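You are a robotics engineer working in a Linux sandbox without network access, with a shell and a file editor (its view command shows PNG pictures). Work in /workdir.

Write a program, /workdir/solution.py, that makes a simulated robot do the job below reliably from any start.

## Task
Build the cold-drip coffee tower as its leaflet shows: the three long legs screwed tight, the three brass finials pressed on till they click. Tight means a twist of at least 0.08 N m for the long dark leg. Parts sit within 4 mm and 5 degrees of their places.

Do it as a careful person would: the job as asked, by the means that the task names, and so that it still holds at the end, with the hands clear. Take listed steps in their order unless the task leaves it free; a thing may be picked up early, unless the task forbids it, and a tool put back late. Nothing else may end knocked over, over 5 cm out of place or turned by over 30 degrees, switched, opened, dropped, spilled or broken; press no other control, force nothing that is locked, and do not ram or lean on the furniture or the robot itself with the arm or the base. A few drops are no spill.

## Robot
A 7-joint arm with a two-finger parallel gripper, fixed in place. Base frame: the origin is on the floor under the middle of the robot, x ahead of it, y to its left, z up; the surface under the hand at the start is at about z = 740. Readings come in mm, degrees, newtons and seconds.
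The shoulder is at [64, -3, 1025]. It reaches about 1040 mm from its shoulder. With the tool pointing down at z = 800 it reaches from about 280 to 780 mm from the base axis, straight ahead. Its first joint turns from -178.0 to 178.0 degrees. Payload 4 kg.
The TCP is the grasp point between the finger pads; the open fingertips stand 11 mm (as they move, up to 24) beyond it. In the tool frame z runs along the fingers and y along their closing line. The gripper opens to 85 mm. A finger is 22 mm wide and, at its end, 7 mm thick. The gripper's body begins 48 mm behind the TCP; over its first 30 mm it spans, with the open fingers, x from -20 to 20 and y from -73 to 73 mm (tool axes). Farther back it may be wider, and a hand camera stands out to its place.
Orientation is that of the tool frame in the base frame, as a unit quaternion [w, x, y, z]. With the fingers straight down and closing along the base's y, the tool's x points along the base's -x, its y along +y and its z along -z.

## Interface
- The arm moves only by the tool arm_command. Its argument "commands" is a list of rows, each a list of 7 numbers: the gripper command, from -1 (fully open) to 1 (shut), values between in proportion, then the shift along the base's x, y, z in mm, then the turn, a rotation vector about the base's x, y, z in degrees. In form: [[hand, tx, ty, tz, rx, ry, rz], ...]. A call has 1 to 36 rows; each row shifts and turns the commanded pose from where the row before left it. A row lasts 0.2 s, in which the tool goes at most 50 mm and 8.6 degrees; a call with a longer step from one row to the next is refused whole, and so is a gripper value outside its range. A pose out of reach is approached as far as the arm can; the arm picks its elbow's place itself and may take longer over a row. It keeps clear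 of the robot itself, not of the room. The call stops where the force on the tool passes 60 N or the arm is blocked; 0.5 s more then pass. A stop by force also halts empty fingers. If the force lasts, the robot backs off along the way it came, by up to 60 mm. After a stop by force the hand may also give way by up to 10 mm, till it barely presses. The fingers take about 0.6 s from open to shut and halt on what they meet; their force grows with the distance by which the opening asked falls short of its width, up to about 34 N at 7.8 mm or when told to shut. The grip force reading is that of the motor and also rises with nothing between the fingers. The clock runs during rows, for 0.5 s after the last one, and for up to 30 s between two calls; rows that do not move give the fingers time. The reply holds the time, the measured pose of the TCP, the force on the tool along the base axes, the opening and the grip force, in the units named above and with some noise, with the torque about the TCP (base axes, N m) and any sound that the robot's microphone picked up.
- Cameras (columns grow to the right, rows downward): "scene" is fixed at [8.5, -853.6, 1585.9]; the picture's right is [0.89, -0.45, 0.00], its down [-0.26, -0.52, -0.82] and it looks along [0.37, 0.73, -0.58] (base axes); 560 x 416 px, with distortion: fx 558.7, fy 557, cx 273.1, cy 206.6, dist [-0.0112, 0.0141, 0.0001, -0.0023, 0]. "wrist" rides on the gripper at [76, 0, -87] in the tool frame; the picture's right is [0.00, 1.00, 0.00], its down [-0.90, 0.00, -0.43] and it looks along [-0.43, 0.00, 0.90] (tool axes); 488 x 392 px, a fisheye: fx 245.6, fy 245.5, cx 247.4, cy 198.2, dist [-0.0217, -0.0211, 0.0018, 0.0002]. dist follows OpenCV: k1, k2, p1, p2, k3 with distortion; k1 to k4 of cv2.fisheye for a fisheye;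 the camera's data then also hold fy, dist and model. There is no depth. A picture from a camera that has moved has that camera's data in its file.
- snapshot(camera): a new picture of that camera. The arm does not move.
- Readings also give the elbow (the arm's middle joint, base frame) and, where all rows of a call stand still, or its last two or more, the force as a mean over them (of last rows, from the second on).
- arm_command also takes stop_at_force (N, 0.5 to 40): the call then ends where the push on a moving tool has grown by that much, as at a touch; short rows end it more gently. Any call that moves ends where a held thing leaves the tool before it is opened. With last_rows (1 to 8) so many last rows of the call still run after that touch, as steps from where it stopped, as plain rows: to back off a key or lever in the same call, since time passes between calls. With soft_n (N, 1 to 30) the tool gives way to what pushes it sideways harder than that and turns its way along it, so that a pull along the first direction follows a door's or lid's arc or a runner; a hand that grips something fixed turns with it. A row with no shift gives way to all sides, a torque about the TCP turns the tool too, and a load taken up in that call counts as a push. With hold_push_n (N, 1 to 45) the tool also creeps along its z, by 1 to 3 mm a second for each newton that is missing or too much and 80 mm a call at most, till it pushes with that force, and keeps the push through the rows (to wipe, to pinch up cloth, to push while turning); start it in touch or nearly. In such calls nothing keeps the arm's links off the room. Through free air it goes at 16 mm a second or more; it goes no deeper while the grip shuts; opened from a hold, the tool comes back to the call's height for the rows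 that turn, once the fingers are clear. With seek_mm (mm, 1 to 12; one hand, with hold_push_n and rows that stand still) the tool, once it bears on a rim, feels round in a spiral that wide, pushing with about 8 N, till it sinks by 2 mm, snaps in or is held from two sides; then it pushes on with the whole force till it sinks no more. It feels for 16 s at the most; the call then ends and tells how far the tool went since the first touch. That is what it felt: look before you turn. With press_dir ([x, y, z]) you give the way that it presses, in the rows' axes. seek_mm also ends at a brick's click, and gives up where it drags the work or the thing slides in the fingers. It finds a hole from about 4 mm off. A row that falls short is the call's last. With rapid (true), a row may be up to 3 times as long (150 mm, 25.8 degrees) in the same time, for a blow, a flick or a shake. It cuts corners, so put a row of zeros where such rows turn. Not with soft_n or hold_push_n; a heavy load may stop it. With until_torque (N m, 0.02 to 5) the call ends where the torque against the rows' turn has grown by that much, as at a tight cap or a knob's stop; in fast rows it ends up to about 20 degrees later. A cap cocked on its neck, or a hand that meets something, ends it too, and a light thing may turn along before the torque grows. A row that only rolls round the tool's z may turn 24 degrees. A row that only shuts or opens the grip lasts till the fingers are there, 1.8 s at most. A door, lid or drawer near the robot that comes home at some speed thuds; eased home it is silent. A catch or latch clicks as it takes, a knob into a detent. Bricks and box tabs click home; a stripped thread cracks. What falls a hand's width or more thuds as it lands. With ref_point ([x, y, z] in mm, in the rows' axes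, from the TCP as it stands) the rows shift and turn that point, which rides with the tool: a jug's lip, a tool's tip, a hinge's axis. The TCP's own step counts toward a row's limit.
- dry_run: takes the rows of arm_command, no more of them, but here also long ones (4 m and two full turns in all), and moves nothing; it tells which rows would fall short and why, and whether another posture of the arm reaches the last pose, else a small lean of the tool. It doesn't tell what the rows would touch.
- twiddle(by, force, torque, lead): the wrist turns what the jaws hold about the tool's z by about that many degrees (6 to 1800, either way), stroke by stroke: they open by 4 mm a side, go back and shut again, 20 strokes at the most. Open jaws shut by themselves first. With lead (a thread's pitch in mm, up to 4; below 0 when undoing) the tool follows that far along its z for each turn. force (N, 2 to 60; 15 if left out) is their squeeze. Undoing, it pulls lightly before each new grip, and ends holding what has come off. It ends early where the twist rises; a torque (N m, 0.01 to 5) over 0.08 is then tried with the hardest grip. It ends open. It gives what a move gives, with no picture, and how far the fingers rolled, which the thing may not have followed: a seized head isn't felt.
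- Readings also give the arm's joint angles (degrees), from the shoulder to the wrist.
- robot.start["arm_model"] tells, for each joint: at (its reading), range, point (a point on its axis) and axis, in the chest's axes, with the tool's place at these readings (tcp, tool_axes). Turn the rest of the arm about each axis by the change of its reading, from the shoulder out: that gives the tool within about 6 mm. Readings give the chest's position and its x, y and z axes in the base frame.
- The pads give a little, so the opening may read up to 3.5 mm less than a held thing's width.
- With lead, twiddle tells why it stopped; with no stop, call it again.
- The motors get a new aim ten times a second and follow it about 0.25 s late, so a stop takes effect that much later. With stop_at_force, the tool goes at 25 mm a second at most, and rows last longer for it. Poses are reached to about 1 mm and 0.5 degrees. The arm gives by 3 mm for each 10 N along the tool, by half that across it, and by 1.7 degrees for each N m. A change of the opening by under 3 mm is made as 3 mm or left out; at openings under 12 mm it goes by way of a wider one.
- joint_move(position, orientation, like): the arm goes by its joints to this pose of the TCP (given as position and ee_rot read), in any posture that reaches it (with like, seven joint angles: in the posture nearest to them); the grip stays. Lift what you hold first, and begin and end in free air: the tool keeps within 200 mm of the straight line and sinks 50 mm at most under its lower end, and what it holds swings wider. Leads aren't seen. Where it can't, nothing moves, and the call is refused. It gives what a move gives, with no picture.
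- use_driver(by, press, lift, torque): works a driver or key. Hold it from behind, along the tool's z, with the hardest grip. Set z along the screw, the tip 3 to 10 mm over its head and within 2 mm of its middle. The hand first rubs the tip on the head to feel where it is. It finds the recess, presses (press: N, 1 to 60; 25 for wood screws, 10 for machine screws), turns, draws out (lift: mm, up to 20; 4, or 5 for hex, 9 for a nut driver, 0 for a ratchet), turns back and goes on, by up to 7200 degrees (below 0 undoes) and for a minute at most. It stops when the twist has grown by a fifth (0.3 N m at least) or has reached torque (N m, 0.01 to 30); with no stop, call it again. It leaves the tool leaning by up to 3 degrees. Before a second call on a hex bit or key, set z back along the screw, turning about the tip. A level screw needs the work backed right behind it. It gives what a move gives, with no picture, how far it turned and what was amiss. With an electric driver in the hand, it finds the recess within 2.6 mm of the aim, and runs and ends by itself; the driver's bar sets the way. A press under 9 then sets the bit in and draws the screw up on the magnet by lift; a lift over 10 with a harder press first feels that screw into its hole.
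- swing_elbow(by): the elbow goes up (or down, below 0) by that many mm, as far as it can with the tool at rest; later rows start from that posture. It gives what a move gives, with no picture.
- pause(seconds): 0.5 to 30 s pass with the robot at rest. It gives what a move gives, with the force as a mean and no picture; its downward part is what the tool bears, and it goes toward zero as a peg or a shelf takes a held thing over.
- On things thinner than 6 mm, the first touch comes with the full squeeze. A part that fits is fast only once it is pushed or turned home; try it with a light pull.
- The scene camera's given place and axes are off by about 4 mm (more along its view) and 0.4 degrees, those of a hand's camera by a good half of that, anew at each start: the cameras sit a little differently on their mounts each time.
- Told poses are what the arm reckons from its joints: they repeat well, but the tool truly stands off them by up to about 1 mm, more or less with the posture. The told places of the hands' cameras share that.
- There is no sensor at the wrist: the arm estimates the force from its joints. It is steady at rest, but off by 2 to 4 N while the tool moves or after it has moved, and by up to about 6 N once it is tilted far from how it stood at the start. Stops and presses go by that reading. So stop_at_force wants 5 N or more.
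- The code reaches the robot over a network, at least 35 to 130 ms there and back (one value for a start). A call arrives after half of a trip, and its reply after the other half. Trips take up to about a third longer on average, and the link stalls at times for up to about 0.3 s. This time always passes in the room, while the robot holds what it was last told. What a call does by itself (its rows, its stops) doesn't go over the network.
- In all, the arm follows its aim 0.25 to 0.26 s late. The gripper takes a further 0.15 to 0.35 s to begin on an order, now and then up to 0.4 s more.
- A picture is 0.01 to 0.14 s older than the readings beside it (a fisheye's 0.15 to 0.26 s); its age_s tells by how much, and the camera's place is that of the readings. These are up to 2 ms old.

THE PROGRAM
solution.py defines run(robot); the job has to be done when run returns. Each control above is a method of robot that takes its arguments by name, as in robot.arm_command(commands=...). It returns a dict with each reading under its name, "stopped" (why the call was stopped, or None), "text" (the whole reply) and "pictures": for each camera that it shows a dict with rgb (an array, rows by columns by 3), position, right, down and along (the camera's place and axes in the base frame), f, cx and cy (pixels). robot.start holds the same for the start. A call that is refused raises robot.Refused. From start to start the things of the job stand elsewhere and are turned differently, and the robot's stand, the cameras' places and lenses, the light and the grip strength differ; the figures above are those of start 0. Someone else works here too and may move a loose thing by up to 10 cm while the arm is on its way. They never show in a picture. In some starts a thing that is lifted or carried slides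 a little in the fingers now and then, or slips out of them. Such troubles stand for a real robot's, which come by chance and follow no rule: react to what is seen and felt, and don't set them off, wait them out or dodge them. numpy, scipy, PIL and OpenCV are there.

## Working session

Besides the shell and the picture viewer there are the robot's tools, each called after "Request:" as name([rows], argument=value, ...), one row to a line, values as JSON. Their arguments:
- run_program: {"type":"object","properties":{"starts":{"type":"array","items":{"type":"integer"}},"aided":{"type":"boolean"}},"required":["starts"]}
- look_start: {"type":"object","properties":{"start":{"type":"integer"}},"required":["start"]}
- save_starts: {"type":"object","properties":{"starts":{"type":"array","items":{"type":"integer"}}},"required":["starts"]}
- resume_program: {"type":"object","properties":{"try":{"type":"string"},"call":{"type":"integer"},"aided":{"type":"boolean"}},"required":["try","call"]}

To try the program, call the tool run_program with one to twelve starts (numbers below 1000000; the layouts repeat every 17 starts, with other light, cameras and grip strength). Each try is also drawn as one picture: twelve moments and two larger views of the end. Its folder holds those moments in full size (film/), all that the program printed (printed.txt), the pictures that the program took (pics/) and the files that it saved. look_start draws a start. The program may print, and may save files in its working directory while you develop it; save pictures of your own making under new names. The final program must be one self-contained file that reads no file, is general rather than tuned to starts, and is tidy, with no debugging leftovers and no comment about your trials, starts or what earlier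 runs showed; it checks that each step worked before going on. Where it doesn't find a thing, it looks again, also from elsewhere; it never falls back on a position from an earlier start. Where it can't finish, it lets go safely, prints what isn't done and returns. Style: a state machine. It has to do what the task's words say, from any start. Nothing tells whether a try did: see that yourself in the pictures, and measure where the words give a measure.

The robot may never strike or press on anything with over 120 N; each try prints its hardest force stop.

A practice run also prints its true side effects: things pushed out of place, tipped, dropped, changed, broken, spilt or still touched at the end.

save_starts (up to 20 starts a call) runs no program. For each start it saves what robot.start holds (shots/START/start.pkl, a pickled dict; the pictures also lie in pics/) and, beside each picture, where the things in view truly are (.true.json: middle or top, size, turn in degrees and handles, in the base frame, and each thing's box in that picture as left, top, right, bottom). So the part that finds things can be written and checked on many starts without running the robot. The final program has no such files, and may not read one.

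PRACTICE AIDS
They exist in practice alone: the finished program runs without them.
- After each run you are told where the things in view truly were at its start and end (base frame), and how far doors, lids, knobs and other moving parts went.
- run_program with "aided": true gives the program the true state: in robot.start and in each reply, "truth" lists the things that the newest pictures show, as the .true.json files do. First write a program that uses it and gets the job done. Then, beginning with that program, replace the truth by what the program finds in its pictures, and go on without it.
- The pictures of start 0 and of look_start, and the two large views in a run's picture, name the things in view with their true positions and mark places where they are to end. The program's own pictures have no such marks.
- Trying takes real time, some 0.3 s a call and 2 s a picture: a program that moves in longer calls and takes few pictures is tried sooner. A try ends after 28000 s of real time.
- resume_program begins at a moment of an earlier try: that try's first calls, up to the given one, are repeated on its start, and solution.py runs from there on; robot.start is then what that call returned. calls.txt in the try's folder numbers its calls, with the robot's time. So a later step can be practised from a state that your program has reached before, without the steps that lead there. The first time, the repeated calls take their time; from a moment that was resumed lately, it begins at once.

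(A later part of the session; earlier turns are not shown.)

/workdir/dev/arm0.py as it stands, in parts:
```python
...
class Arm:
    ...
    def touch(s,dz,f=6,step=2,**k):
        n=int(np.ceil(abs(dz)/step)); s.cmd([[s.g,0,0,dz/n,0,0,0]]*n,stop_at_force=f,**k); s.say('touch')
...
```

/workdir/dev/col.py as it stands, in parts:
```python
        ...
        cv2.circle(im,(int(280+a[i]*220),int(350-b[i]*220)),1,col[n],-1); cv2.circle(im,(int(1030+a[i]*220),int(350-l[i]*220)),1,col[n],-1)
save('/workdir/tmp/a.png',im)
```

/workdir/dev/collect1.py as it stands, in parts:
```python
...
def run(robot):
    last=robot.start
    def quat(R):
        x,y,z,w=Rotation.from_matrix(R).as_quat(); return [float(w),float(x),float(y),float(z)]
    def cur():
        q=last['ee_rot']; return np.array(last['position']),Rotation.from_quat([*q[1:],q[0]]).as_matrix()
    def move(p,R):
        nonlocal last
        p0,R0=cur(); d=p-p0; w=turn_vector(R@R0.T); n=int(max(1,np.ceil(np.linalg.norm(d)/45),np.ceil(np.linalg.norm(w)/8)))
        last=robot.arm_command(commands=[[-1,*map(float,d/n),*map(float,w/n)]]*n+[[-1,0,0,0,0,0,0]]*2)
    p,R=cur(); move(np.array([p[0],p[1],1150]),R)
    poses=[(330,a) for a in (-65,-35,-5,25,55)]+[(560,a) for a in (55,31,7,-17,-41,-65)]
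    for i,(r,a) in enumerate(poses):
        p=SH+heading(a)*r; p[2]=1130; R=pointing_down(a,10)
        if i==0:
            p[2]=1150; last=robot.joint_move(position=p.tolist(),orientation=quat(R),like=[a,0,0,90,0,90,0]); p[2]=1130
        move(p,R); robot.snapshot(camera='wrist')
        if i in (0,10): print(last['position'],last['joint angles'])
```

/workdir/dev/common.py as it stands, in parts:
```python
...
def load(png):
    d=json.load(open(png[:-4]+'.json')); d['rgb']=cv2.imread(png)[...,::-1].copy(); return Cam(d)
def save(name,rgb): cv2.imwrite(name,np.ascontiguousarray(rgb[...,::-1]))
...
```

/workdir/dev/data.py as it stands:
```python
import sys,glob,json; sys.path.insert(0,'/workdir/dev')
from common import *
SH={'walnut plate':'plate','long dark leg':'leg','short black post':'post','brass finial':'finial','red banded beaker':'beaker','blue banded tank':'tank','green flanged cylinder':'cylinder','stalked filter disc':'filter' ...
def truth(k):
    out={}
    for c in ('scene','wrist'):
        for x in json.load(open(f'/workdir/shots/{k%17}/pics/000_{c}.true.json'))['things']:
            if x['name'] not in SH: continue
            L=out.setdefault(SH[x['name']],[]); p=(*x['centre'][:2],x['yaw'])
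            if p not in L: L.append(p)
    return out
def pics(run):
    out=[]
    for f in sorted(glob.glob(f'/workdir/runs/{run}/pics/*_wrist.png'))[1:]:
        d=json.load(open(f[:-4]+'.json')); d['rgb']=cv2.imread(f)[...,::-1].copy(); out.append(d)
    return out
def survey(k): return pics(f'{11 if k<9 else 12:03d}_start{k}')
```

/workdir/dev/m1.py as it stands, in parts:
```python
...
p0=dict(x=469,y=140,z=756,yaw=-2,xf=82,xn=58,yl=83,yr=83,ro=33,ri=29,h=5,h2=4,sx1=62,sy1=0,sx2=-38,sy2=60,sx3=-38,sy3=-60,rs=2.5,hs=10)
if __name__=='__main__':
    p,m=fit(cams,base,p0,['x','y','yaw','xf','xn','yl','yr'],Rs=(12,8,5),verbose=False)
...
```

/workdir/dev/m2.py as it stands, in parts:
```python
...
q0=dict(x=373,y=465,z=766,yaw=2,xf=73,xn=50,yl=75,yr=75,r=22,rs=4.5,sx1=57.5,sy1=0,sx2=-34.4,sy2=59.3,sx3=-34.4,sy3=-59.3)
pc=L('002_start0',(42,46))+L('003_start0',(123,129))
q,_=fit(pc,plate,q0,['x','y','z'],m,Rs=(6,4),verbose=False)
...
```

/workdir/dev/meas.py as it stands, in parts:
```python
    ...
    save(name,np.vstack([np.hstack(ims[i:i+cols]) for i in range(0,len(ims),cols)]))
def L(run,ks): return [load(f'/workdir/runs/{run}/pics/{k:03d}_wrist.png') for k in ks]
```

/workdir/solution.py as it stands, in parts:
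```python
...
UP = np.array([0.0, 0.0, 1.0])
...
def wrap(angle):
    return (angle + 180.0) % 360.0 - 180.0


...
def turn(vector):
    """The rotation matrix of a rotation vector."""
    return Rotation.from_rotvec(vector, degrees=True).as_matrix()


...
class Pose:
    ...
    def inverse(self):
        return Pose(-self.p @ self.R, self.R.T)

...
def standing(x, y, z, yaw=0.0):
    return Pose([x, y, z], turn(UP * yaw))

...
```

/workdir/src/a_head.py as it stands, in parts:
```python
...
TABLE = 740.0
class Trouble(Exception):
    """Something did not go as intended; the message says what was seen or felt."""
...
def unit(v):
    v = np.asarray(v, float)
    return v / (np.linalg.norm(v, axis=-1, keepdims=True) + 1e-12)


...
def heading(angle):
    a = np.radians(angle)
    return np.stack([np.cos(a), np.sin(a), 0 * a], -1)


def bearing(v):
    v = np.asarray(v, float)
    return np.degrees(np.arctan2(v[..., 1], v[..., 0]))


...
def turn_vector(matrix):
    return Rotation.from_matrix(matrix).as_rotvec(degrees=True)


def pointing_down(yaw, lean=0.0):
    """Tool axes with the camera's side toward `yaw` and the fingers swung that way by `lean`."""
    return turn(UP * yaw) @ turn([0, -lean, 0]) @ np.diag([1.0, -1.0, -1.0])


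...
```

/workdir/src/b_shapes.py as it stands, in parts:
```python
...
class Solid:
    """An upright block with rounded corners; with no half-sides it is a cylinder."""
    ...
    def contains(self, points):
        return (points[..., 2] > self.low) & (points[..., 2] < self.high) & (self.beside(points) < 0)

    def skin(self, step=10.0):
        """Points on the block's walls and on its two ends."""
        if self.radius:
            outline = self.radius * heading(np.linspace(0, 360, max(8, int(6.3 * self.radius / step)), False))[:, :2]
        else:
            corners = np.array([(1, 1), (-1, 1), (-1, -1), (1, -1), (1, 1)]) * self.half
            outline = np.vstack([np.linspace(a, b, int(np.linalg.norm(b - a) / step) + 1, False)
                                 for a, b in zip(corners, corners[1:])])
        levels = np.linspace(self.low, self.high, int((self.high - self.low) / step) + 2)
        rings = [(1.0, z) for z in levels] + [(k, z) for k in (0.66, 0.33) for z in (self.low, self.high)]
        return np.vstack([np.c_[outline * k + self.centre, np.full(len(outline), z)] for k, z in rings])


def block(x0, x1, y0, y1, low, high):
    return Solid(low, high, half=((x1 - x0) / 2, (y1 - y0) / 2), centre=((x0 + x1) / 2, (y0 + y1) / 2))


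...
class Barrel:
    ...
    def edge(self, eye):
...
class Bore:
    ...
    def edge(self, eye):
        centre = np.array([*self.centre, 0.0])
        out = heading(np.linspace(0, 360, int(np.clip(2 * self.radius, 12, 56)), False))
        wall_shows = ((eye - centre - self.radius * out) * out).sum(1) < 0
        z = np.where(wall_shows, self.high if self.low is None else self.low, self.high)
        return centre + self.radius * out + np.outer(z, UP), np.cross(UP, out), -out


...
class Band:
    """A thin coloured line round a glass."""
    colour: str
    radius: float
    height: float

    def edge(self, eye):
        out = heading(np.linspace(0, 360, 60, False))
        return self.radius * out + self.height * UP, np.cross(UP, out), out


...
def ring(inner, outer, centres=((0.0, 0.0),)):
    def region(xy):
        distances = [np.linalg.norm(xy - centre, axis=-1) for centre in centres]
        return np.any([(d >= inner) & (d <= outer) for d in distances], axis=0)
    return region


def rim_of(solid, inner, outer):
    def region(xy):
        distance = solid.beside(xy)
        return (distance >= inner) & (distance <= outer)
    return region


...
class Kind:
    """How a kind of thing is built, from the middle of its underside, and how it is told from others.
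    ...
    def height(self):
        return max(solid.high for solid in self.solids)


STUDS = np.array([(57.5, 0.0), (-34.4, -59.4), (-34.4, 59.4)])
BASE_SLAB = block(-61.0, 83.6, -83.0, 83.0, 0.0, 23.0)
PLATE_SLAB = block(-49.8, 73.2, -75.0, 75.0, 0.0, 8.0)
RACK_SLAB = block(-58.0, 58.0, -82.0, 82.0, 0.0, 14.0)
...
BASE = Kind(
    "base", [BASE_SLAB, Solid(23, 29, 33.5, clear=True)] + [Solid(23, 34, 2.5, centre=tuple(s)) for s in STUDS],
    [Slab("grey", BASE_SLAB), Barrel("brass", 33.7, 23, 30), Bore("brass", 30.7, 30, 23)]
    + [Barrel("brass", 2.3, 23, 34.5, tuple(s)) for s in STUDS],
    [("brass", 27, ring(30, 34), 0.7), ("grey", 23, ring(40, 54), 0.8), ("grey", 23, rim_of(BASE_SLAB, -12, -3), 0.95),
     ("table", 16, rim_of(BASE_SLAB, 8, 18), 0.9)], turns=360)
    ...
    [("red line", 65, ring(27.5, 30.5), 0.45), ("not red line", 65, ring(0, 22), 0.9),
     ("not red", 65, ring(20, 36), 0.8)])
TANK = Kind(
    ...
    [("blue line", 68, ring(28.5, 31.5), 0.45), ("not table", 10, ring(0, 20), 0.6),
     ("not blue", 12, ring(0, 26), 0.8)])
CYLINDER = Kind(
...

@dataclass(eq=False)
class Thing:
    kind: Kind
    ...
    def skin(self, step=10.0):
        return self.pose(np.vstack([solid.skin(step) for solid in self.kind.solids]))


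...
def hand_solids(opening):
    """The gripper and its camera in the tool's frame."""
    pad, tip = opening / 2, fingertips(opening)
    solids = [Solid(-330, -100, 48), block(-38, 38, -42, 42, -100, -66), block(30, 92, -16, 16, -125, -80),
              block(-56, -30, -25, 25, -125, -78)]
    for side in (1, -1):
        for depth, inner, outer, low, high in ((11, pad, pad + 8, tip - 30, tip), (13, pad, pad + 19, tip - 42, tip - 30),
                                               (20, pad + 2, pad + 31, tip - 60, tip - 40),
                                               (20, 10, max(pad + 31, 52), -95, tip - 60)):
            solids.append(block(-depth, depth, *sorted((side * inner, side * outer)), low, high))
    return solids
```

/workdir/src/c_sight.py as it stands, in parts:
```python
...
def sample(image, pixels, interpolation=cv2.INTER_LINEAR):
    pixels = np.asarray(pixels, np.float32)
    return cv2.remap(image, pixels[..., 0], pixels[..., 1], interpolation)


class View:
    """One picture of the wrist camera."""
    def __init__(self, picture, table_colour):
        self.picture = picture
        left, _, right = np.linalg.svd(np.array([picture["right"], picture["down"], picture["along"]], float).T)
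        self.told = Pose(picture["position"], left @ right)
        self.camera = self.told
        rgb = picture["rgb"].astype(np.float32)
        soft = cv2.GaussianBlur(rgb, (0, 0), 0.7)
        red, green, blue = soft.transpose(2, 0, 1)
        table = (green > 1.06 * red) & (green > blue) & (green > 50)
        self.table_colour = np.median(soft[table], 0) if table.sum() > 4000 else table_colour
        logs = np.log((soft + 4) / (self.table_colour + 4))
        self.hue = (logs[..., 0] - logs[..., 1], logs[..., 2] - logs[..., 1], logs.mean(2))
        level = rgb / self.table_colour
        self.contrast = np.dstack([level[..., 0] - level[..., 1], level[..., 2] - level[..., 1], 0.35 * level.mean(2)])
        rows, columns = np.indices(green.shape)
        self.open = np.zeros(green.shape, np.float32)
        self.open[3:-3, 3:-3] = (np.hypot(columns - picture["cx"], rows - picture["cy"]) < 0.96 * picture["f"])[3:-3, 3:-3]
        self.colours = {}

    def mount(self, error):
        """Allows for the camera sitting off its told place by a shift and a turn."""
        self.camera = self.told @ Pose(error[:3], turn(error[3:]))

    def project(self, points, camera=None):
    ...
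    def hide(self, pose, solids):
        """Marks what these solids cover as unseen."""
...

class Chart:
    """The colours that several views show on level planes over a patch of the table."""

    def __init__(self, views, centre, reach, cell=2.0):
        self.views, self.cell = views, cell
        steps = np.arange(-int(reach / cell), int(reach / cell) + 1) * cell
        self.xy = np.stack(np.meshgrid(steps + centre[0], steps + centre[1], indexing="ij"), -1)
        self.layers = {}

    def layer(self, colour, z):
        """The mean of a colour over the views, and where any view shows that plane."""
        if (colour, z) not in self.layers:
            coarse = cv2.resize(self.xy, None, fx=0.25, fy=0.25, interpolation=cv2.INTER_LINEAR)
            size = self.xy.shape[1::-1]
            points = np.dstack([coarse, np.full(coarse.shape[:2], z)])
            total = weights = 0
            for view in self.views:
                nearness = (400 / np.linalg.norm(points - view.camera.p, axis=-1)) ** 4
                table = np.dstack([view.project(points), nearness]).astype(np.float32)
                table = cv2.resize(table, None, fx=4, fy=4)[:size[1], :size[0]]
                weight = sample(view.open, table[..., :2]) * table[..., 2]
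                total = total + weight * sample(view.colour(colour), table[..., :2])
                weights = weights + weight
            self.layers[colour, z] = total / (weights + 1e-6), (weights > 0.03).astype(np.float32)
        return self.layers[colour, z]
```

```bash
cd /workdir; python3 - <<'EOF'
s=open('src/c_sight.py').read()
s=s[:s.index('class Chart:')]
s+='''class Chart:
    """The colours that several views show on level planes over a square patch of the table."""

    def __init__(self, views, centre, reach, cell=2.0):
        self.views, self.cell, self.layers = views, cell, {}
        count = 4 * int(np.ceil(reach / cell / 2))
        self.xy = self.grid(count) + np.asarray(centre)[:2]

    def grid(self, count):
        steps = (np.arange(count) - (count - 1) / 2) * self.cell
        return np.stack(np.meshgrid(steps, steps, indexing="ij"), -1)

    def layer(self, colour, z):
        """The mean of a colour over the views, and where any view shows that plane."""
        if (colour, z) not in self.layers:
            coarse = cv2.resize(self.xy, None, fx=0.25, fy=0.25)
            points = np.dstack([coarse, np.full(coarse.shape[:2], z)])
            total = weights = 0
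            for view in self.views:
                nearness = (400 / np.linalg.norm(points - view.camera.p, axis=-1)) ** 4
                lookup = cv2.resize(np.dstack([view.project(points), nearness]).astype(np.float32), None, fx=4, fy=4)
                weight = sample(view.open, lookup[..., :2]) * lookup[..., 2]
                total = total + weight * sample(view.colour(colour), lookup[..., :2])
                weights = weights + weight
            seen = (weights > 0.03).astype(np.float32)
            self.layers[colour, z] = seen * total / (weights + 1e-6), seen
        return self.layers[colour, z]

    def likeness(self, kind, z, yaw):
        """For each cell, how well a thing of that kind standing there would explain the colours; 1 is very well."""
        product = 1.0
        for colour, height, region, share in kind.clues:
            kernel = region(self.grid(2 * int(120 / self.cell) + 1) @ turn(UP * yaw)[:2, :2])
            margin = min(np.argmax(edge) for edge in (kernel.any(0), kernel.any(1), kernel.any(0)[::-1], kernel.any(1)[::-1]))
            kernel = kernel[margin:len(kernel) - margin, margin:len(kernel) - margin].astype(np.float32)
            amount, seen = (cv2.filter2D(plane, -1, kernel / kernel.sum(), borderType=cv2.BORDER_CONSTANT)
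                            for plane in self.layer(colour, z + height))
            met = np.maximum(amount, 0) / np.maximum(seen, 0.5) / share
            product = product * np.minimum(met, 0.8 + 0.2 * met)
        return product

    def find(self, kind, count=1, z=None, yaws=None, allowed=True):
        """The likeliest places of such things, as (likeness, pose)."""
        z = kind.rests_at if z is None else z
        yaws = np.arange(0.0, max(kind.turns, 1), 6.0) if yaws is None else np.asarray(yaws)
        scores = np.array([self.likeness(kind, z, yaw) for yaw in yaws])
        best, found = scores.max(0) * allowed, []
        apart = max(max(solid.radius, *solid.half) for solid in kind.solids) * 1.5
        for _ in range(count):
            cell = np.unravel_index(best.argmax(), best.shape)
            found.append((float(best[cell]), standing(*self.xy[cell], z, yaws[scores[:, cell[0], cell[1]].argmax()])))
            best = best * (np.linalg.norm(self.xy - self.xy[cell], axis=-1) > apart)
        return found
'''
open('src/c_sight.py','w').write(s)
EOF
cat > dev/build.sh <<'EOF'
#!/bin/bash
cd /workdir; cat src/[a-z]_*.py > dev/sol.py
if [ "$1" == final ]; then cp dev/sol.py solution.py; else cat dev/sol.py dev/${1:-hook}.py > solution.py 2>/dev/null; fi
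EOF
chmod +x dev/build.sh; dev/build.sh none
cat > dev/t1.py <<'EOF'
import sys,time
from data import truth,survey,save
from sol import *
def views(pics,opening=85):
    out=[]; tc=np.array([140,170,155.])
    for d in pics:
        v=View(d,tc); tc=v.table_colour
        camtool=Pose([76,0,-87],np.array([[0,1,0],[-.9026,0,-.4305],[-.4305,0,.9026]]).T)
        v.tool=v.told@camtool.inverse(); v.hide(v.tool,hand_solids(opening)); out.append(v)
    return out
K={'red lid':RED_LID,'blue lid':BLUE_LID,'beaker':BEAKER,'tank':TANK,'cylinder':CYLINDER,'filter':FILTER,'finial':FINIAL,'valve':VALVE,'leg':LEG,'post':POST,'plate':PLATE}
if __name__=='__main__':
  for k in map(int,sys.argv[1:]):
    t0=time.time(); V=views(survey(k)); T=truth(k)
    if k==3: save('/workdir/tmp/a.png',(V[7].picture['rgb']*(0.5+0.5*V[7].open[...,None])+60*(1-V[7].open[...,None])).astype(np.uint8))
    ch=Chart(V,(520,0),680,4.0); b=ch.find(BASE,2); B=b[0][1]
    s=f'{k} base {B.p[:2].round()} {B.yaw:.0f} {b[0][0]:.2f}/{b[1][0]:.2f}'
    for kind in (RACK,STAND):
        f=ch.find(kind,2); s+=f' {kind.name} {B.inverse()(f[0][1].p)[:2].round()} {wrap(f[0][1].yaw-B.yaw):.0f} {f[0][0]:.2f}/{f[1][0]:.2f}'
    print(s); s='   '
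    fine=Chart(V,B.p,560,2.0)
    for n,kind in K.items():
        c=3 if n in('finial','leg','post') else 2 if n=='plate' else 1
        f=(ch if n=='plate' else fine).find(kind,c+1)
        e=max(min(np.linalg.norm(p.p[:2]-t[:2]) for _,p in f[:c]) for t in T[n])
        s+=f' {n[:4]} {f[c-1][0]:.2f}/{f[c][0]:.2f} e{e:.0f}'
    print(s,f'{time.time()-t0:.0f}s',flush=True)
EOF
cd dev; export OMP_NUM_THREADS=1; (python3 t1.py 0 1 2 3 4 5 6 7 8 > ../tmp/o1 &  python3 t1.py 9 10 11 12 13 14 15 16 > ../tmp/o2; wait); cat ../tmp/o1 ../tmp/o2
```

```text
0 base [478. 150.] 0 1.04/0.01 rack [ 144. -196.] 174 0.88/0.09 stand [-136. -156.] 60 1.09/0.52
    red  1.48/0.41 e5 blue 1.48/0.19 e5 beak 0.68/0.63 e586 tank 1.17/0.98 e772 cyli 1.18/0.38 e5 filt 1.16/0.59 e4 fini 1.18/0.83 e6 valv 1.10/0.95 e4 leg 1.09/0.91 e2 post 1.38/0.06 e4 plat 0.90/0.18 e10 10s
1 base [526.  94.] 0 1.08/0.04 rack [  72. -196.] 6 0.89/0.13 stand [ -72. -172.] 78 1.10/0.54
    red  1.42/0.41 e4 blue 1.34/0.20 e1 beak 0.79/0.79 e629 tank 1.19/1.09 e818 cyli 1.15/0.39 e1 filt 1.18/0.56 e3 fini 1.18/0.88 e2 valv 1.05/0.87 e5 leg 1.35/0.68 e2 post 1.55/0.15 e1 plat 0.95/0.30 e12 10s
2 base [474. 194.] 0 1.08/0.03 rack [  68. -208.] 6 0.95/0.15 stand [ -72. -216.] 60 1.12/0.55
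    red  1.38/0.42 e3 blue 1.45/0.21 e1 beak 0.81/0.75 e2 tank 1.17/1.05 e865 cyli 1.18/0.39 e2 filt 1.18/0.83 e1 fini 1.17/0.84 e1 valv 1.11/0.98 e1 leg 1.35/0.90 e2 post 1.49/0.19 e2 plat 0.94/0.18 e13 11s
3 base [578. 298.] 0 1.06/0.04 rack [  56. -212.] 6 0.89/0.09 stand [-164. -228.] 84 1.10/0.51
    red  1.43/0.43 e3 blue 1.42/0.17 e1 beak 0.70/0.70 e797 tank 1.17/0.95 e709 cyli 1.19/0.37 e4 filt 1.16/0.59 e2 fini 1.15/0.84 e4 valv 1.00/0.91 e9 leg 1.38/0.70 e2 post 1.51/0.20 e4 plat 0.91/0.17 e10 10s
4 base [478. 194.] 0 1.05/0.05 rack [  28. -192.] 6 0.91/0.13 stand [-120. -204.] 6 1.08/0.50
    red  1.48/0.43 e2 blue 1.49/0.20 e3 beak 0.65/0.63 e2 tank 1.17/1.03 e777 cyli 1.16/0.35 e4 filt 1.17/0.67 e4 fini 1.18/0.80 e4 valv 1.09/0.93 e5 leg 1.39/0.93 e4 post 1.13/0.24 e4 plat 0.93/0.18 e9 10s
5 base [522. 198.] 0 1.02/0.01 rack [  24. -240.] 0 0.87/0.14 stand [-108. -196.] 24 1.10/0.51
    red  1.46/0.45 e3 blue 1.49/0.18 e4 beak 0.77/0.75 e799 tank 1.17/1.08 e820 cyli 1.15/0.35 e2 filt 1.14/0.98 e2 fini 1.16/0.81 e3 valv 1.08/0.85 e4 leg 1.41/1.03 e1 post 1.25/0.13 e4 plat 0.93/0.18 e14 10s
6 base [522.  94.] 0 1.08/0.03 rack [  88. -188.] 174 0.92/0.10 stand [-168. -196.] 78 1.11/0.53
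    red  1.49/0.41 e3 blue 1.50/0.19 e4 beak 0.75/0.74 e455 tank 1.17/1.14 e740 cyli 1.18/0.34 e4 filt 1.15/0.66 e5 fini 1.17/0.82 e4 valv 1.06/0.87 e3 leg 1.34/0.65 e5 post 1.51/0.11 e4 plat 0.94/0.32 e17 10s
7 base [474. 194.] 0 1.07/0.03 rack [  80. -212.] 174 1.00/0.09 stand [-108. -172.] 78 1.11/0.54
    red  1.49/0.42 e1 blue 1.48/0.20 e0 beak 1.07/0.94 e1 tank 1.17/1.05 e895 cyli 1.19/0.35 e1 filt 1.17/0.64 e2 fini 1.18/0.89 e2 valv 1.08/0.92 e6 leg 1.34/0.93 e1 post 1.50/0.18 e3 plat 0.98/0.18 e12 10s
8 base [ 578. -162.] -42 1.07/0.05 rack [  55. -198.] -180 0.96/0.10 stand [-162. -221.] 66 1.12/0.55
    red  1.43/0.40 e2 blue 1.24/0.14 e6 beak 0.70/0.65 e3 tank 1.00/0.86 e680 cyli 1.18/0.37 e2 filt 1.13/0.61 e2 fini 1.13/0.75 e3 valv 1.11/0.93 e4 leg 1.30/0.51 e2 post 1.59/0.13 e3 plat 0.99/0.29 e16 9s
9 base [630. 198.] 0 1.10/0.03 rack [  68. -216.] 168 0.86/0.09 stand [-132.  -80.] 6 1.11/0.55
    red  1.36/0.51 e7 blue 1.50/0.19 e4 beak 1.06/0.97 e5 tank 1.29/1.19 e825 cyli 1.18/0.38 e5 filt 1.09/0.66 e8 fini 1.14/0.91 e7 valv 1.11/0.83 e5 leg 1.41/0.73 e3 post 1.55/0.19 e4 plat 0.98/0.21 e11 10s
10 base [622.  98.] 0 1.07/0.04 rack [  72. -200.] 0 0.82/0.18 stand [ -96. -200.] 78 1.11/0.56
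    red  1.38/0.44 e3 blue 1.26/0.15 e7 beak 0.70/0.60 e4 tank 1.22/1.17 e607 cyli 1.16/0.37 e4 filt 1.11/0.56 e4 fini 1.15/0.82 e3 valv 1.11/0.79 e2 leg 1.39/0.63 e2 post 1.49/0.24 e2 plat 0.93/0.32 e17 10s
11 base [ 578. -158.] -42 1.04/0.05 rack [  58. -190.] -180 0.94/0.15 stand [-109. -184.] 102 1.08/0.56
    red  1.40/0.39 e4 blue 1.50/0.19 e6 beak 0.92/0.69 e5 tank 0.97/0.83 e586 cyli 1.14/0.40 e4 filt 1.15/0.89 e4 fini 1.17/0.74 e5 valv 0.96/0.92 e10 leg 1.25/0.55 e5 post 1.56/0.21 e4 plat 0.96/0.29 e18 10s
12 base [626. 194.] 0 1.07/0.04 rack [  64. -204.] 0 0.82/0.09 stand [-172. -180.] 18 1.10/0.49
    red  1.16/0.48 e3 blue 1.49/0.20 e0 beak 0.98/0.95 e714 tank 1.27/1.19 e780 cyli 1.18/0.34 e1 filt 1.18/0.61 e1 fini 1.15/0.81 e2 valv 1.05/0.82 e4 leg 1.41/0.83 e2 post 1.48/0.27 e1 plat 0.96/0.19 e13 10s
13 base [526. 150.] 0 1.03/0.06 rack [  52. -196.] 6 0.89/0.09 stand [-140. -144.] 78 1.10/0.53
    red  1.40/0.42 e3 blue 1.48/0.19 e3 beak 0.77/0.70 e3 tank 1.19/1.08 e728 cyli 1.15/0.34 e5 filt 1.15/0.59 e3 fini 1.15/0.80 e4 valv 1.07/0.89 e8 leg 1.30/0.74 e3 post 1.46/0.18 e4 plat 0.94/0.18 e11 10s
14 base [574.  94.] 0 1.06/0.05 rack [  60. -188.] 6 0.90/0.10 stand [-132. -192.] 12 1.11/0.51
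    red  1.21/0.46 e2 blue 1.48/0.18 e1 beak 0.84/0.82 e3 tank 1.24/1.02 e807 cyli 1.18/0.36 e1 filt 1.17/0.58 e4 fini 1.18/0.76 e2 valv 1.05/0.94 e6 leg 1.40/0.46 e3 post 1.52/0.21 e1 plat 0.89/0.32 e16 10s
15 base [578. 198.] 0 1.10/0.02 rack [  68. -240.] 12 0.91/0.14 stand [ -64. -260.] 78 1.10/0.56
    red  1.44/0.48 e5 blue 1.49/0.18 e4 beak 0.66/0.61 e5 tank 1.26/1.15 e850 cyli 1.17/0.35 e4 filt 1.14/0.52 e5 fini 1.13/0.84 e6 valv 1.09/0.83 e5 leg 1.37/0.65 e5 post 1.51/0.19 e6 plat 0.97/0.17 e9 10s
16 base [530. 250.] 0 1.07/0.06 rack [ 100. -220.] 174 0.87/0.13 stand [ -80. -268.] 66 1.11/0.55
    red  1.46/0.48 e6 blue 1.47/0.19 e7 beak 0.80/0.77 e8 tank 1.16/1.07 e733 cyli 1.17/0.37 e8 filt 1.12/0.56 e9 fini 1.11/0.98 e10 valv 1.07/0.83 e7 leg 0.98/0.78 e6 post 1.47/0.20 e9 plat 0.97/0.28 e13 10s
```

View /workdir/tmp/a.png

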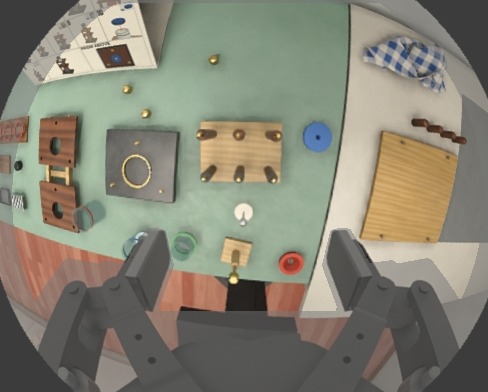

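```bash
cd /workdir; python3 - <<'EOF'
s=open('src/b_shapes.py').read()
s=s.replace('''     ("not red", 65, ring(20, 36), 0.8)])''','''     ("not red", 65, ring(20, 36), 0.8), ("table", 20, ring(40, 54), 0.6)])''')
s=s.replace('''     ("not blue", 12, ring(0, 26), 0.8)])''','''     ("not blue", 12, ring(0, 26), 0.8), ("table", 20, ring(40, 54), 0.6)])''')
s=s.replace("block(-38, 38, -42, 42, -100, -66)","Solid(-100, -72, 38), block(-30, 30, -42, 42, -100, -70)")
open('src/b_shapes.py','w').write(s)
EOF
cat >> src/c_sight.py <<'EOF'


def blocked(points, eye, things):
    """Which of the points are hidden from the eye by opaque things."""
    steps = np.r_[2:60:2.5, 60:240:5]
    rays = points[:, None] + unit(eye - points)[:, None] * steps[:, None]
    low, high = rays.min((0, 1)) - 120, rays.max((0, 1)) + 120
    hidden = np.zeros(len(points), bool)
    for thing in things:
        if (thing.pose.p > low).all() and (thing.pose.p < high).all():
            local = thing.pose.inverse()(rays)
            for solid in thing.kind.solids:
                if not solid.clear:
                    hidden |= solid.contains(local).any(1)
    return hidden


def find_edges(view, pixels, normals, colour, search):
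    """How far along each normal the edge of that colour lies, in pixels, and whether there is one."""
    steps = np.arange(-search - 5, search + 5.1, 0.5)
    line = pixels[:, None] + steps[:, None] * normals[:, None]
    along = normals[:, None, ::-1] * (1, -1)
    contrast = sum(sample(view.contrast, line + k * along, cv2.INTER_CUBIC) for k in (-1, 0, 1)) / 3
    member = sum(sample(view.colour(colour), line + k * along) for k in (-1, 0, 1)) / 3
    if colour.endswith("line"):
        tint = contrast[..., 0] if colour == "red line" else contrast[..., 1] - contrast[..., 0] / 2
        strength = np.maximum(gaussian_filter1d(tint, 3) - gaussian_filter1d(tint, 8), 0)
        belief = member
    else:
        strength = np.linalg.norm(gaussian_filter1d(contrast, 1.6, axis=1, order=1), axis=2)
        belief = np.maximum(np.roll(member, 4, 1) - np.roll(member, -4, 1), 0)
    peak = (strength >= np.roll(strength, 1, 1)) & (strength > np.roll(strength, -1, 1)) & (np.abs(steps) <= search)
    best = (peak * belief * np.sqrt(strength) * (1 - 0.3 * (steps / (search + 5)) ** 2)).argmax(1)
    best, row = np.clip(best, 1, len(steps) - 2), np.arange(len(pixels))
    before, at, after = (strength[row, best + k] for k in (-1, 0, 1))
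    offsets = steps[best] + 0.25 * (before - after) / np.minimum(before - 2 * at + after, -1e-9)
    found = peak[row, best] & (belief[row, best] > 0.25) & (at > 0.004)
    return np.where(found, offsets, 0.0), found


@dataclass
class Match:
    """What fitting outlines to pictures gave: the things' shift, the camera's, and the points looked for and met."""
    change: Pose
    mount: np.ndarray
    shown: int
    met: int

    @property
    def share(self):
        return self.met / max(self.shown, 1)


def match(views, things, others, pivot, spread, searches=(8, 5, 3, 2), mount_spread=(0,) * 6):
    """Shifts and turns a group of things about `pivot` till their outlines lie on the edges in the views.

    `spread` tells how far the group may be off, along and about the pivot's axes.
    """
    spread = np.r_[spread, mount_spread, 0.3]
    free, x = np.flatnonzero(spread), np.zeros(13)

    def change(state):
        return pivot @ Pose(state[:3], turn(state[3:6])) @ pivot.inverse()

    def pixels_of(view, points, state):
        return view.project(change(state)(points), view.camera @ Pose(state[6:9], turn(state[9:12])))

    for search in searches:
        slopes, offsets, shown = [], [], 0
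        for view in views:
            eye = change(x).inverse()(view.camera.p)
            for thing in things:
                for outline in thing.kind.outlines:
                    points, along, out = outline.edge(thing.pose.inverse()(eye))
                    if not len(points):
                        continue
                    points, along, out = thing.pose(points), along @ thing.pose.R.T, out @ thing.pose.R.T
                    pixels = pixels_of(view, points, x)
                    normals = unit(pixels_of(view, points + 0.1 * along, x) - pixels)[:, ::-1] * (1, -1)
                    normals *= np.sign(((pixels_of(view, points + 0.1 * out, x) - pixels) * normals).sum(1))[:, None]
                    visible = sample(view.open, pixels[None])[0] > 0.99
                    if visible.any():
                        visible &= ~blocked(points + out, eye, [t for t in (*things, *others) if t is not thing])
                    offset, found = find_edges(view, pixels, normals, outline.colour, search)
                    slope = [((pixels_of(view, points, x + 0.01 * step) - pixels) * normals).sum(1) / 0.01
                             for step in np.eye(13)[free[:-1]]]
                    swells = np.full(len(points), float(not isinstance(outline, Band)))
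                    slopes.append(np.array([*slope, swells]).T[visible & found])
                    offsets.append((offset - swells * x[12])[visible & found])
                    shown += int(visible.sum())
        slopes, offsets, step = np.vstack(slopes), np.concatenate(offsets), np.zeros(len(free))
        for scale in np.linspace(search / 2, max(0.5, search / 6), 6):
            weighted = slopes.T / (1 + ((offsets - slopes @ step) / scale) ** 2)
            step = np.linalg.solve(weighted @ slopes + np.diag(spread[free] ** -2.0),
                                   weighted @ offsets - x[free] / spread[free] ** 2)
        x[free] += step
    return Match(change(x), x[6:12], shown, int((np.abs(offsets - slopes @ step) < 1.0).sum()))
EOF
dev/build.sh none
cat > dev/t2.py <<'EOF'
import glob,json
from t1 import *
from data import pics
def one(run,k):
    f=f'/workdir/runs/{run}/pics/{k:03d}_wrist.png'; d=json.load(open(f[:-4]+'.json')); d['rgb']=cv2.imread(f)[...,::-1].copy(); return d
def overlay(v,things,half=60,sc=4,centre=None):
    im=cv2.resize(v.picture['rgb'],None,fx=sc,fy=sc,interpolation=cv2.INTER_CUBIC); al=[]
    for t in things:
        for o in t.kind.outlines:
            P=t.pose(o.edge(t.pose.inverse()(v.camera.p))[0])
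            for u in (v.project(P)+.5)*sc-.5: cv2.circle(im,(int(round(u[0])),int(round(u[1]))),1,(255,0,255),-1); al.append(u)
    m=(np.min(al,0)+np.max(al,0))/2 if centre is None else np.array(centre)*sc
    return cv2.getRectSubPix(im,(int(2*half*sc),int(2*half*sc)),(float(int(m[0])),float(int(m[1]))))
def sheet(ims,cols,name='/workdir/tmp/a.png'):
    ims=list(ims)
    while len(ims)%cols: ims.append(ims[0]*0)
    save(name,np.vstack([np.hstack(ims[i:i+cols]) for i in range(0,len(ims),cols)]))
if __name__=='__main__':
    V=views([one('003_start0',k) for k in (29,33,36,40,44,47,51,54,58,62)])
    b=Thing(BASE,standing(478,150,740,3)); t0=time.time()
    m=match(V,[b],[],b.pose,(10,10,0.5,0,0,5),(12,8,5,3,2,2),(3,3,3,.5,.5,.5)); b.pose=m.change@b.pose
    print(b.pose.p,b.pose.yaw,m.mount.round(2),m.shown,m.met,time.time()-t0)
    for v in V: v.mount(m.mount)
    for v in V:
        q=match([v],[b],[],b.pose,(10,10,0.5,0,0,5)); p=q.change@b.pose; print((p.p-b.pose.p).round(2),round(p.yaw,2),q.shown,q.met)
    sheet([overlay(v,[b],90,3) for v in V[:6]],3)
EOF
cd dev; python3 t2.py
```

```text
[475.85951073 144.8565655  740.42649774] 0.08600919437251717 [ 0.36  0.44  3.2  -0.58  0.24 -0.07] 2747 2201 0.6929535865783691
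[ 0.33 -0.07  0.12] 0.17 269 227
[ 0.04 -0.2   0.12] 0.13 278 231
[ 0.03 -0.06 -0.26] 0.14 278 239
[-0.09  0.16 -0.06] 0.03 273 213
[-0.37 -0.17 -0.15] 0.15 278 179
[ 0.05 -0.03  0.16] 0.08 278 212
[ 0.38  0.4  -0.42] 0.03 278 241
[ 0.01 -0.01  0.21] 0.08 268 223
[ 0.02 -0.11  0.19] -0.02 278 223
[-0.23  0.03 -0.26] 0.09 270 229
```

View /workdir/tmp/a.png

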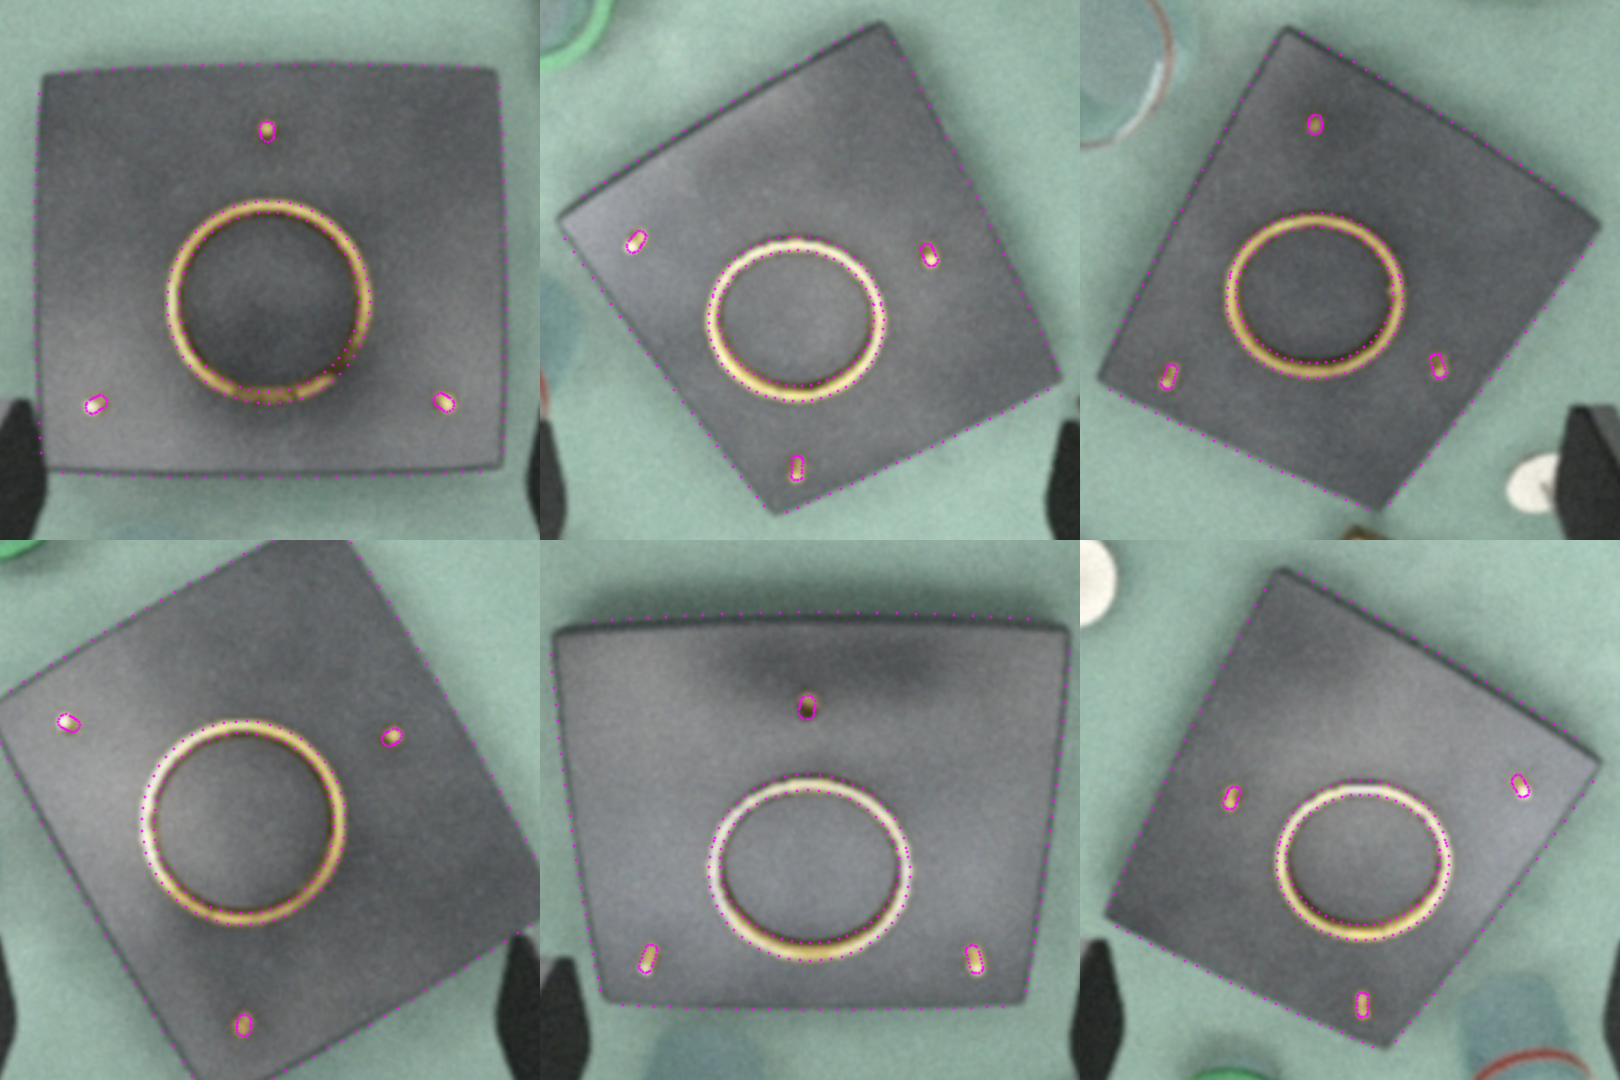

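```bash
cd /workdir; cat > src/d_arm.py <<'EOF'


# ---------------------------------------------------------------- moving

SHOULDER = np.array([60.0, 0.0, 1025.0])
UPPER_ARM, FOREARM, WRIST_TO_TCP = 420.8, 314.3, 309.5
WIDE_OPEN = 85.0


def posture(position, axes):
    """The seven joint angles, with the elbow up, for tool positions and axes (which broadcast)."""
    wrist = position - WRIST_TO_TCP * axes[..., 2] - SHOULDER
    distance, azimuth = np.linalg.norm(wrist, axis=-1), bearing(wrist)
    elbow = np.arccos(np.clip((distance ** 2 - UPPER_ARM ** 2 - FOREARM ** 2) / (2 * UPPER_ARM * FOREARM), -1, 1))
    shoulder = np.arccos(wrist[..., 2] / distance) - np.arctan2(FOREARM * np.sin(elbow), UPPER_ARM + FOREARM * np.cos(elbow))
    forearm = heading(azimuth) * np.sin(shoulder + elbow)[..., None] + UP * np.cos(shoulder + elbow)[..., None]
    side = heading(azimuth + 90)
    x, z, under = axes[..., 0], axes[..., 2], np.cross(side, forearm)
    twist = np.arctan2(-(z * side).sum(-1), (z * under).sum(-1))
    bend = np.arccos(np.clip((z * forearm).sum(-1), -1, 1))
    hinge = side * np.cos(twist)[..., None] + under * np.sin(twist)[..., None]
    roll = np.arctan2((x * hinge).sum(-1), (x * np.cross(z, hinge)).sum(-1))
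    return np.stack([azimuth, *np.degrees([shoulder, 0 * elbow, elbow, twist, bend, roll])], -1)


def slack(position, axes):
    """By how many degrees the tightest joint stays inside its working range; below 0 is out of reach."""
    _, _, _, elbow, twist, bend, roll = np.moveaxis(posture(position, axes), -1, 0)
    return np.min([elbow - 22, 138 - elbow, 112 - bend, bend - 12, 120 - np.abs(twist), 155 - np.abs(roll)], axis=0)


def skin_of(solids, step=9.0):
    return np.vstack([solid.skin(step) for solid in solids])


def gaps(points, things):
    """For each solid of the things: how far points (..., N, 3) lie beside it and above it."""
    middle = points.mean(-2)[..., :2]
    for thing in things:
        for pose, solid in thing.obstacles():
            if solid.beside(pose.inverse()(np.insert(middle, 2, pose.p[2], axis=-1))).min() < 190:
                local = pose.inverse()(points)
                yield solid.beside(local), local[..., 2] - solid.high


def crowding(points, things):
    """A cost for how near the points come to things; 100 or more where they would touch."""
    cost = np.zeros(points.shape[:-2])
    for beside, above in gaps(points, things):
        gap = np.maximum(beside, above).min(-1)
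        cost += 6 * np.maximum(1 - gap / 18, 0) ** 2 + 100 * (gap < 2.4)
    return cost


def split_axes(pose):
    """A tool pose as distance and azimuth from the shoulder, roll, and the swing of the fingers off the vertical."""
    azimuth = bearing(pose.p - SHOULDER)
    axes = turn(-UP * azimuth) @ pose.R
    swing = unit(np.cross(-UP, axes[:, 2])) * np.degrees(np.arccos(np.clip(-axes[2, 2], -1, 1)))
    return np.r_[np.linalg.norm((pose.p - SHOULDER)[:2]), azimuth, bearing((turn(-swing) @ axes)[:, 0]), swing]


def route(start, goal, body, things):
    """Poses that take `body` (points in the tool's frame) up, over the things and down to `goal`; None if there are none."""
    first, last = split_axes(start), split_axes(goal)
    count = int(max(np.linalg.norm(goal.p - start.p) / 14, abs(last[2] - first[2]) / 5, 3)) + 1
    share = np.linspace(0, 1, count)
    for inward in (0, 70, 140, 210):
        course = first + np.outer(share, last - first)
        course[:, 0] -= inward * np.sin(np.pi * share) ** 0.6
        places = SHOULDER * (1, 1, 0) + heading(course[:, 1]) * course[:, :1]
        axes = np.array([turn(UP * c[1]) @ turn(c[3:]) @ pointing_down(c[2]) for c in course])
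        points = places[:, None] + body @ axes.transpose(0, 2, 1)
        lowest = points[..., 2].min(1)
        needed = TABLE + 15 - lowest
        for beside, above in gaps(points, things):
            needed = np.maximum(needed, np.where(beside < 12, 14 - above, 0).max(1))
        cruise = max(needed.max(), (TABLE + 135 - lowest).max(), goal.p[2])
        wished = np.maximum(cruise, start.p[2] + share * (cruise - start.p[2]))
        levels = wished[:, None] - np.arange(0, 300, 5)
        possible = (slack(places[:, None] + levels[..., None] * UP, axes[:, None]) > 0) & (levels >= needed[:, None])
        if possible.any(1).all():
            heights = levels[np.arange(count), possible.argmax(1)]
            return [Pose(place + z * UP, R) for place, z, R in zip(places, heights, axes)] + [goal]
    return None


class Arm:
    """The robot's controls, with the latest reading and what it has heard."""

    def __init__(self, robot):
        self.robot, self.reading = robot, robot.start
        self.asked = WIDE_OPEN
        self.heard = ""

    @property
    def pose(self):
        w, x, y, z = self.reading["ee_rot"]
        return Pose(self.reading["position"], Rotation.from_quat([x, y, z, w]).as_matrix())

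    @property
    def opening(self):
        return self.reading["opening"]

    @property
    def force(self):
        return np.array(self.reading["wrist_force"])

    def note(self, reading):
        self.reading = reading
        self.heard += str(reading.get("heard") or "")

    def send(self, steps, **options):
        """Runs steps of shift and turn with the grip as it is; tells why they were stopped, if they were."""
        hand = float(np.clip(1 - 2 * self.asked / WIDE_OPEN, -1, 1))
        rows = [[hand, *map(float, step)] for step in steps]
        for first in range(0, len(rows), 36):
            self.note(self.robot.arm_command(commands=rows[first:first + 36], **options))
            if self.reading["stopped"]:
                break
        return self.reading["stopped"]

    def rest(self, rows=2, **options):
        return self.send(np.zeros((rows, 6)), **options)

    def grip(self, opening):
        self.asked = min(opening, WIDE_OPEN)
        self.rest(1)

    def steps_to(self, poses, pace):
        """Steps through the poses, with a halt at each sharp corner."""
        steps, here, direction = [], self.pose, np.zeros(3)
        for pose in poses:
            step = np.r_[pose.p - here.p, turn_vector(pose.R @ here.R.T)]
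            if steps and unit(step[:3]) @ direction < 0.7:
                steps.append(np.zeros(6))
            count = int(max(np.linalg.norm(step[:3]) / pace, np.linalg.norm(step[3:]) / 8)) + 1
            steps += [step / count] * count
            here, direction = pose, unit(step[:3])
        return steps

    def follow(self, poses, pace=30.0):
        """Moves through free air."""
        if self.send(self.steps_to(poses, pace) + [np.zeros(6)]):
            raise Trouble(f"the arm was stopped on its way: {self.reading['stopped']}")
        if np.linalg.norm(self.pose.p - poses[-1].p) > 12:
            raise Trouble("the arm fell short of its aim")

    def settle(self, target, point=(0, 0, 0)):
        """Corrects till that point of the tool's frame is where it would be with the tool at `target`."""
        for _ in range(8):
            error, twist = target(point) - self.pose(point), turn_vector(target.R @ self.pose.R.T)
            askew = np.linalg.norm(twist) > 0.6
            if np.linalg.norm(error * (1, 1, 0.4)) < 0.35 and not askew:
                return
            step = np.r_[target.p - self.pose.p, twist] if askew else np.r_[error, 0, 0, 0]
            count = int(max(np.linalg.norm(step[:3]) / 15, np.linalg.norm(step[3:]) / 5)) + 1
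            self.send([step * (1.0 if count > 1 else 0.7) / count] * count + [np.zeros(6)])

    def feel(self, shift, force=7.0, pace=1.0):
        """Moves by `shift` or till something is touched; tells whether it was."""
        count = int(np.linalg.norm(shift) / pace) + 1
        return bool(self.send([np.r_[np.asarray(shift) / count, 0, 0, 0]] * count, stop_at_force=force))

    def press(self, force, rows=8, **options):
        self.rest(rows, hold_push_n=force, press_dir=[0, 0, -1], **options)

    def raise_elbow(self):
        if abs(self.reading["joint angles"][2]) > 20:
            self.note(self.robot.swing_elbow(by=300))

    def unfold(self, pose):
        """Goes by the joints to the pose, in the posture that the rest of the job uses."""
        x, y, z, w = Rotation.from_matrix(pose.R).as_quat().tolist()
        self.note(self.robot.joint_move(position=pose.p.tolist(), orientation=[w, x, y, z],
                                        like=posture(pose.p, pose.R).tolist()))
EOF
python3 - <<'EOF'
s=open('/workdir/src/b_shapes.py').read()
s=s.replace('''    def skin(self, step=10.0):
        return self.pose(np.vstack([solid.skin(step) for solid in self.kind.solids]))
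''','''    def obstacles(self):
        return [(self.pose, solid) for solid in self.kind.solids]
''')
s=s.replace('''@dataclass(eq=False)
class Thing''','''LEAFLET = Kind(
    "leaflet", [block(32 * k - 4, 32 * k + 32, -215, 215, 0, 66 * (k + 1)) for k in range(4)], [],
    [("white", 0, rim_of(block(6, 30, -195, 195, 0, 0), -99, 0), 0.7),
     ("table", 0, rim_of(block(-30, -6, -195, 195, 0, 0), -99, 0), 0.9),
     ("not white", 0, ring(0, 12, ((10, -228), (10, 228))), 0.9)], turns=360)


@dataclass(eq=False)
class Thing''')
open('/workdir/src/b_shapes.py','w').write(s)
s=open('/workdir/src/c_sight.py').read()
s=s.replace("2 * int(120 / self.cell) + 1","2 * int((kind.reach + 36) / self.cell) + 1")
s=s.replace("        apart = max(max(solid.radius, *solid.half) for solid in kind.solids) * 1.5\n","")
s=s.replace("axis=-1) > apart)","axis=-1) > kind.reach + 8)")
open('/workdir/src/c_sight.py','w').write(s)
s=open('/workdir/src/b_shapes.py').read()
s=s.replace('''        return max(solid.high for solid in self.solids)
''','''        return max(solid.high for solid in self.solids)

    @property
    def reach(self):
        return max(solid.radius + max(np.abs(solid.centre) + solid.half) for solid in self.solids)
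''')
open('/workdir/src/b_shapes.py','w').write(s)
EOF
dev/build.sh none; cat > dev/t3.py <<'EOF'
from t2 import *
import pickle
for k in (0,3,9):
    s=pickle.load(open(f'/workdir/shots/{k}/start.pkl','rb')); w,x,y,z=s['ee_rot']
    print(posture(np.array(s['position']),Rotation.from_quat([x,y,z,w]).as_matrix()).round(1),s['joint angles'])
ims=[]
for k in (0,3,8,9,12,16):
    V=views(survey(k)); ch=Chart(V,(520,0),680,4.0); B=ch.find(BASE)[0][1]
    f=ch.find(LEAFLET,3,yaws=B.yaw+np.arange(-24,25,3))
    print(k,[(round(s,2),B.inverse()(p.p)[:2].round(),round(wrap(p.yaw-B.yaw))) for s,p in f])
    L=f[0][1]; v=min(V[5:],key=lambda v:abs(v.project(L.p)[0]-247))
    im=cv2.resize(v.picture['rgb'],None,fx=1.3,fy=1.3)[:330]
    for s in LEAFLET.solids:
        for u in v.project(L([[s.centre[0]-s.half[0],y,s.high-66] for y in np.linspace(-215,215,20)])): cv2.circle(im,(int(u[0]*1.3),int(u[1]*1.3)),1,(255,0,255),-1)
    ims.append(im)
sheet(ims,3)
EOF
cd dev; python3 t3.py
```

```text
[ 58.3  14.3   0.  101.4  -0.   64.3 121.7] [56.6, 14.3, -1.8, 101.3, 0.5, 64.3, 121.4]
[5.530e+01 1.640e+01 0.000e+00 8.800e+01 1.000e-01 7.570e+01 1.248e+02] [54.0, 16.5, -1.5, 88.0, 0.4, 75.7, 124.6]
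[ 41.   26.1   0.   71.9  -0.   82.  139.1] [40.9, 26.1, 0.0, 71.8, 0.0, 82.0, 139.2]
0 [(0.98, array([176., 400.]), 6), (0.61, array([192., 176.]), 9), (0.55, array([ 476., -364.]), 3)]
3 [(1.08, array([220., 320.]), 3), (0.75, array([220.,  96.]), 3), (0.42, array([ 280., -400.]), -24)]
8 [(1.04, array([212., 266.]), -12), (0.78, array([277., 481.]), -21), (0.42, array([ 127., -488.]), 15)]
9 [(1.06, array([236., 364.]), -3), (0.74, array([212., 140.]), -3), (0.5, array([ 420., -324.]), -12)]
12 [(1.04, array([212., 132.]), 0), (0.88, array([252., 376.]), -15), (0.5, array([ 420., -328.]), -12)]
16 [(1.04, array([248., 420.]), -6), (0.98, array([244., 180.]), 3), (0.47, array([ 476., -224.]), 0)]
```

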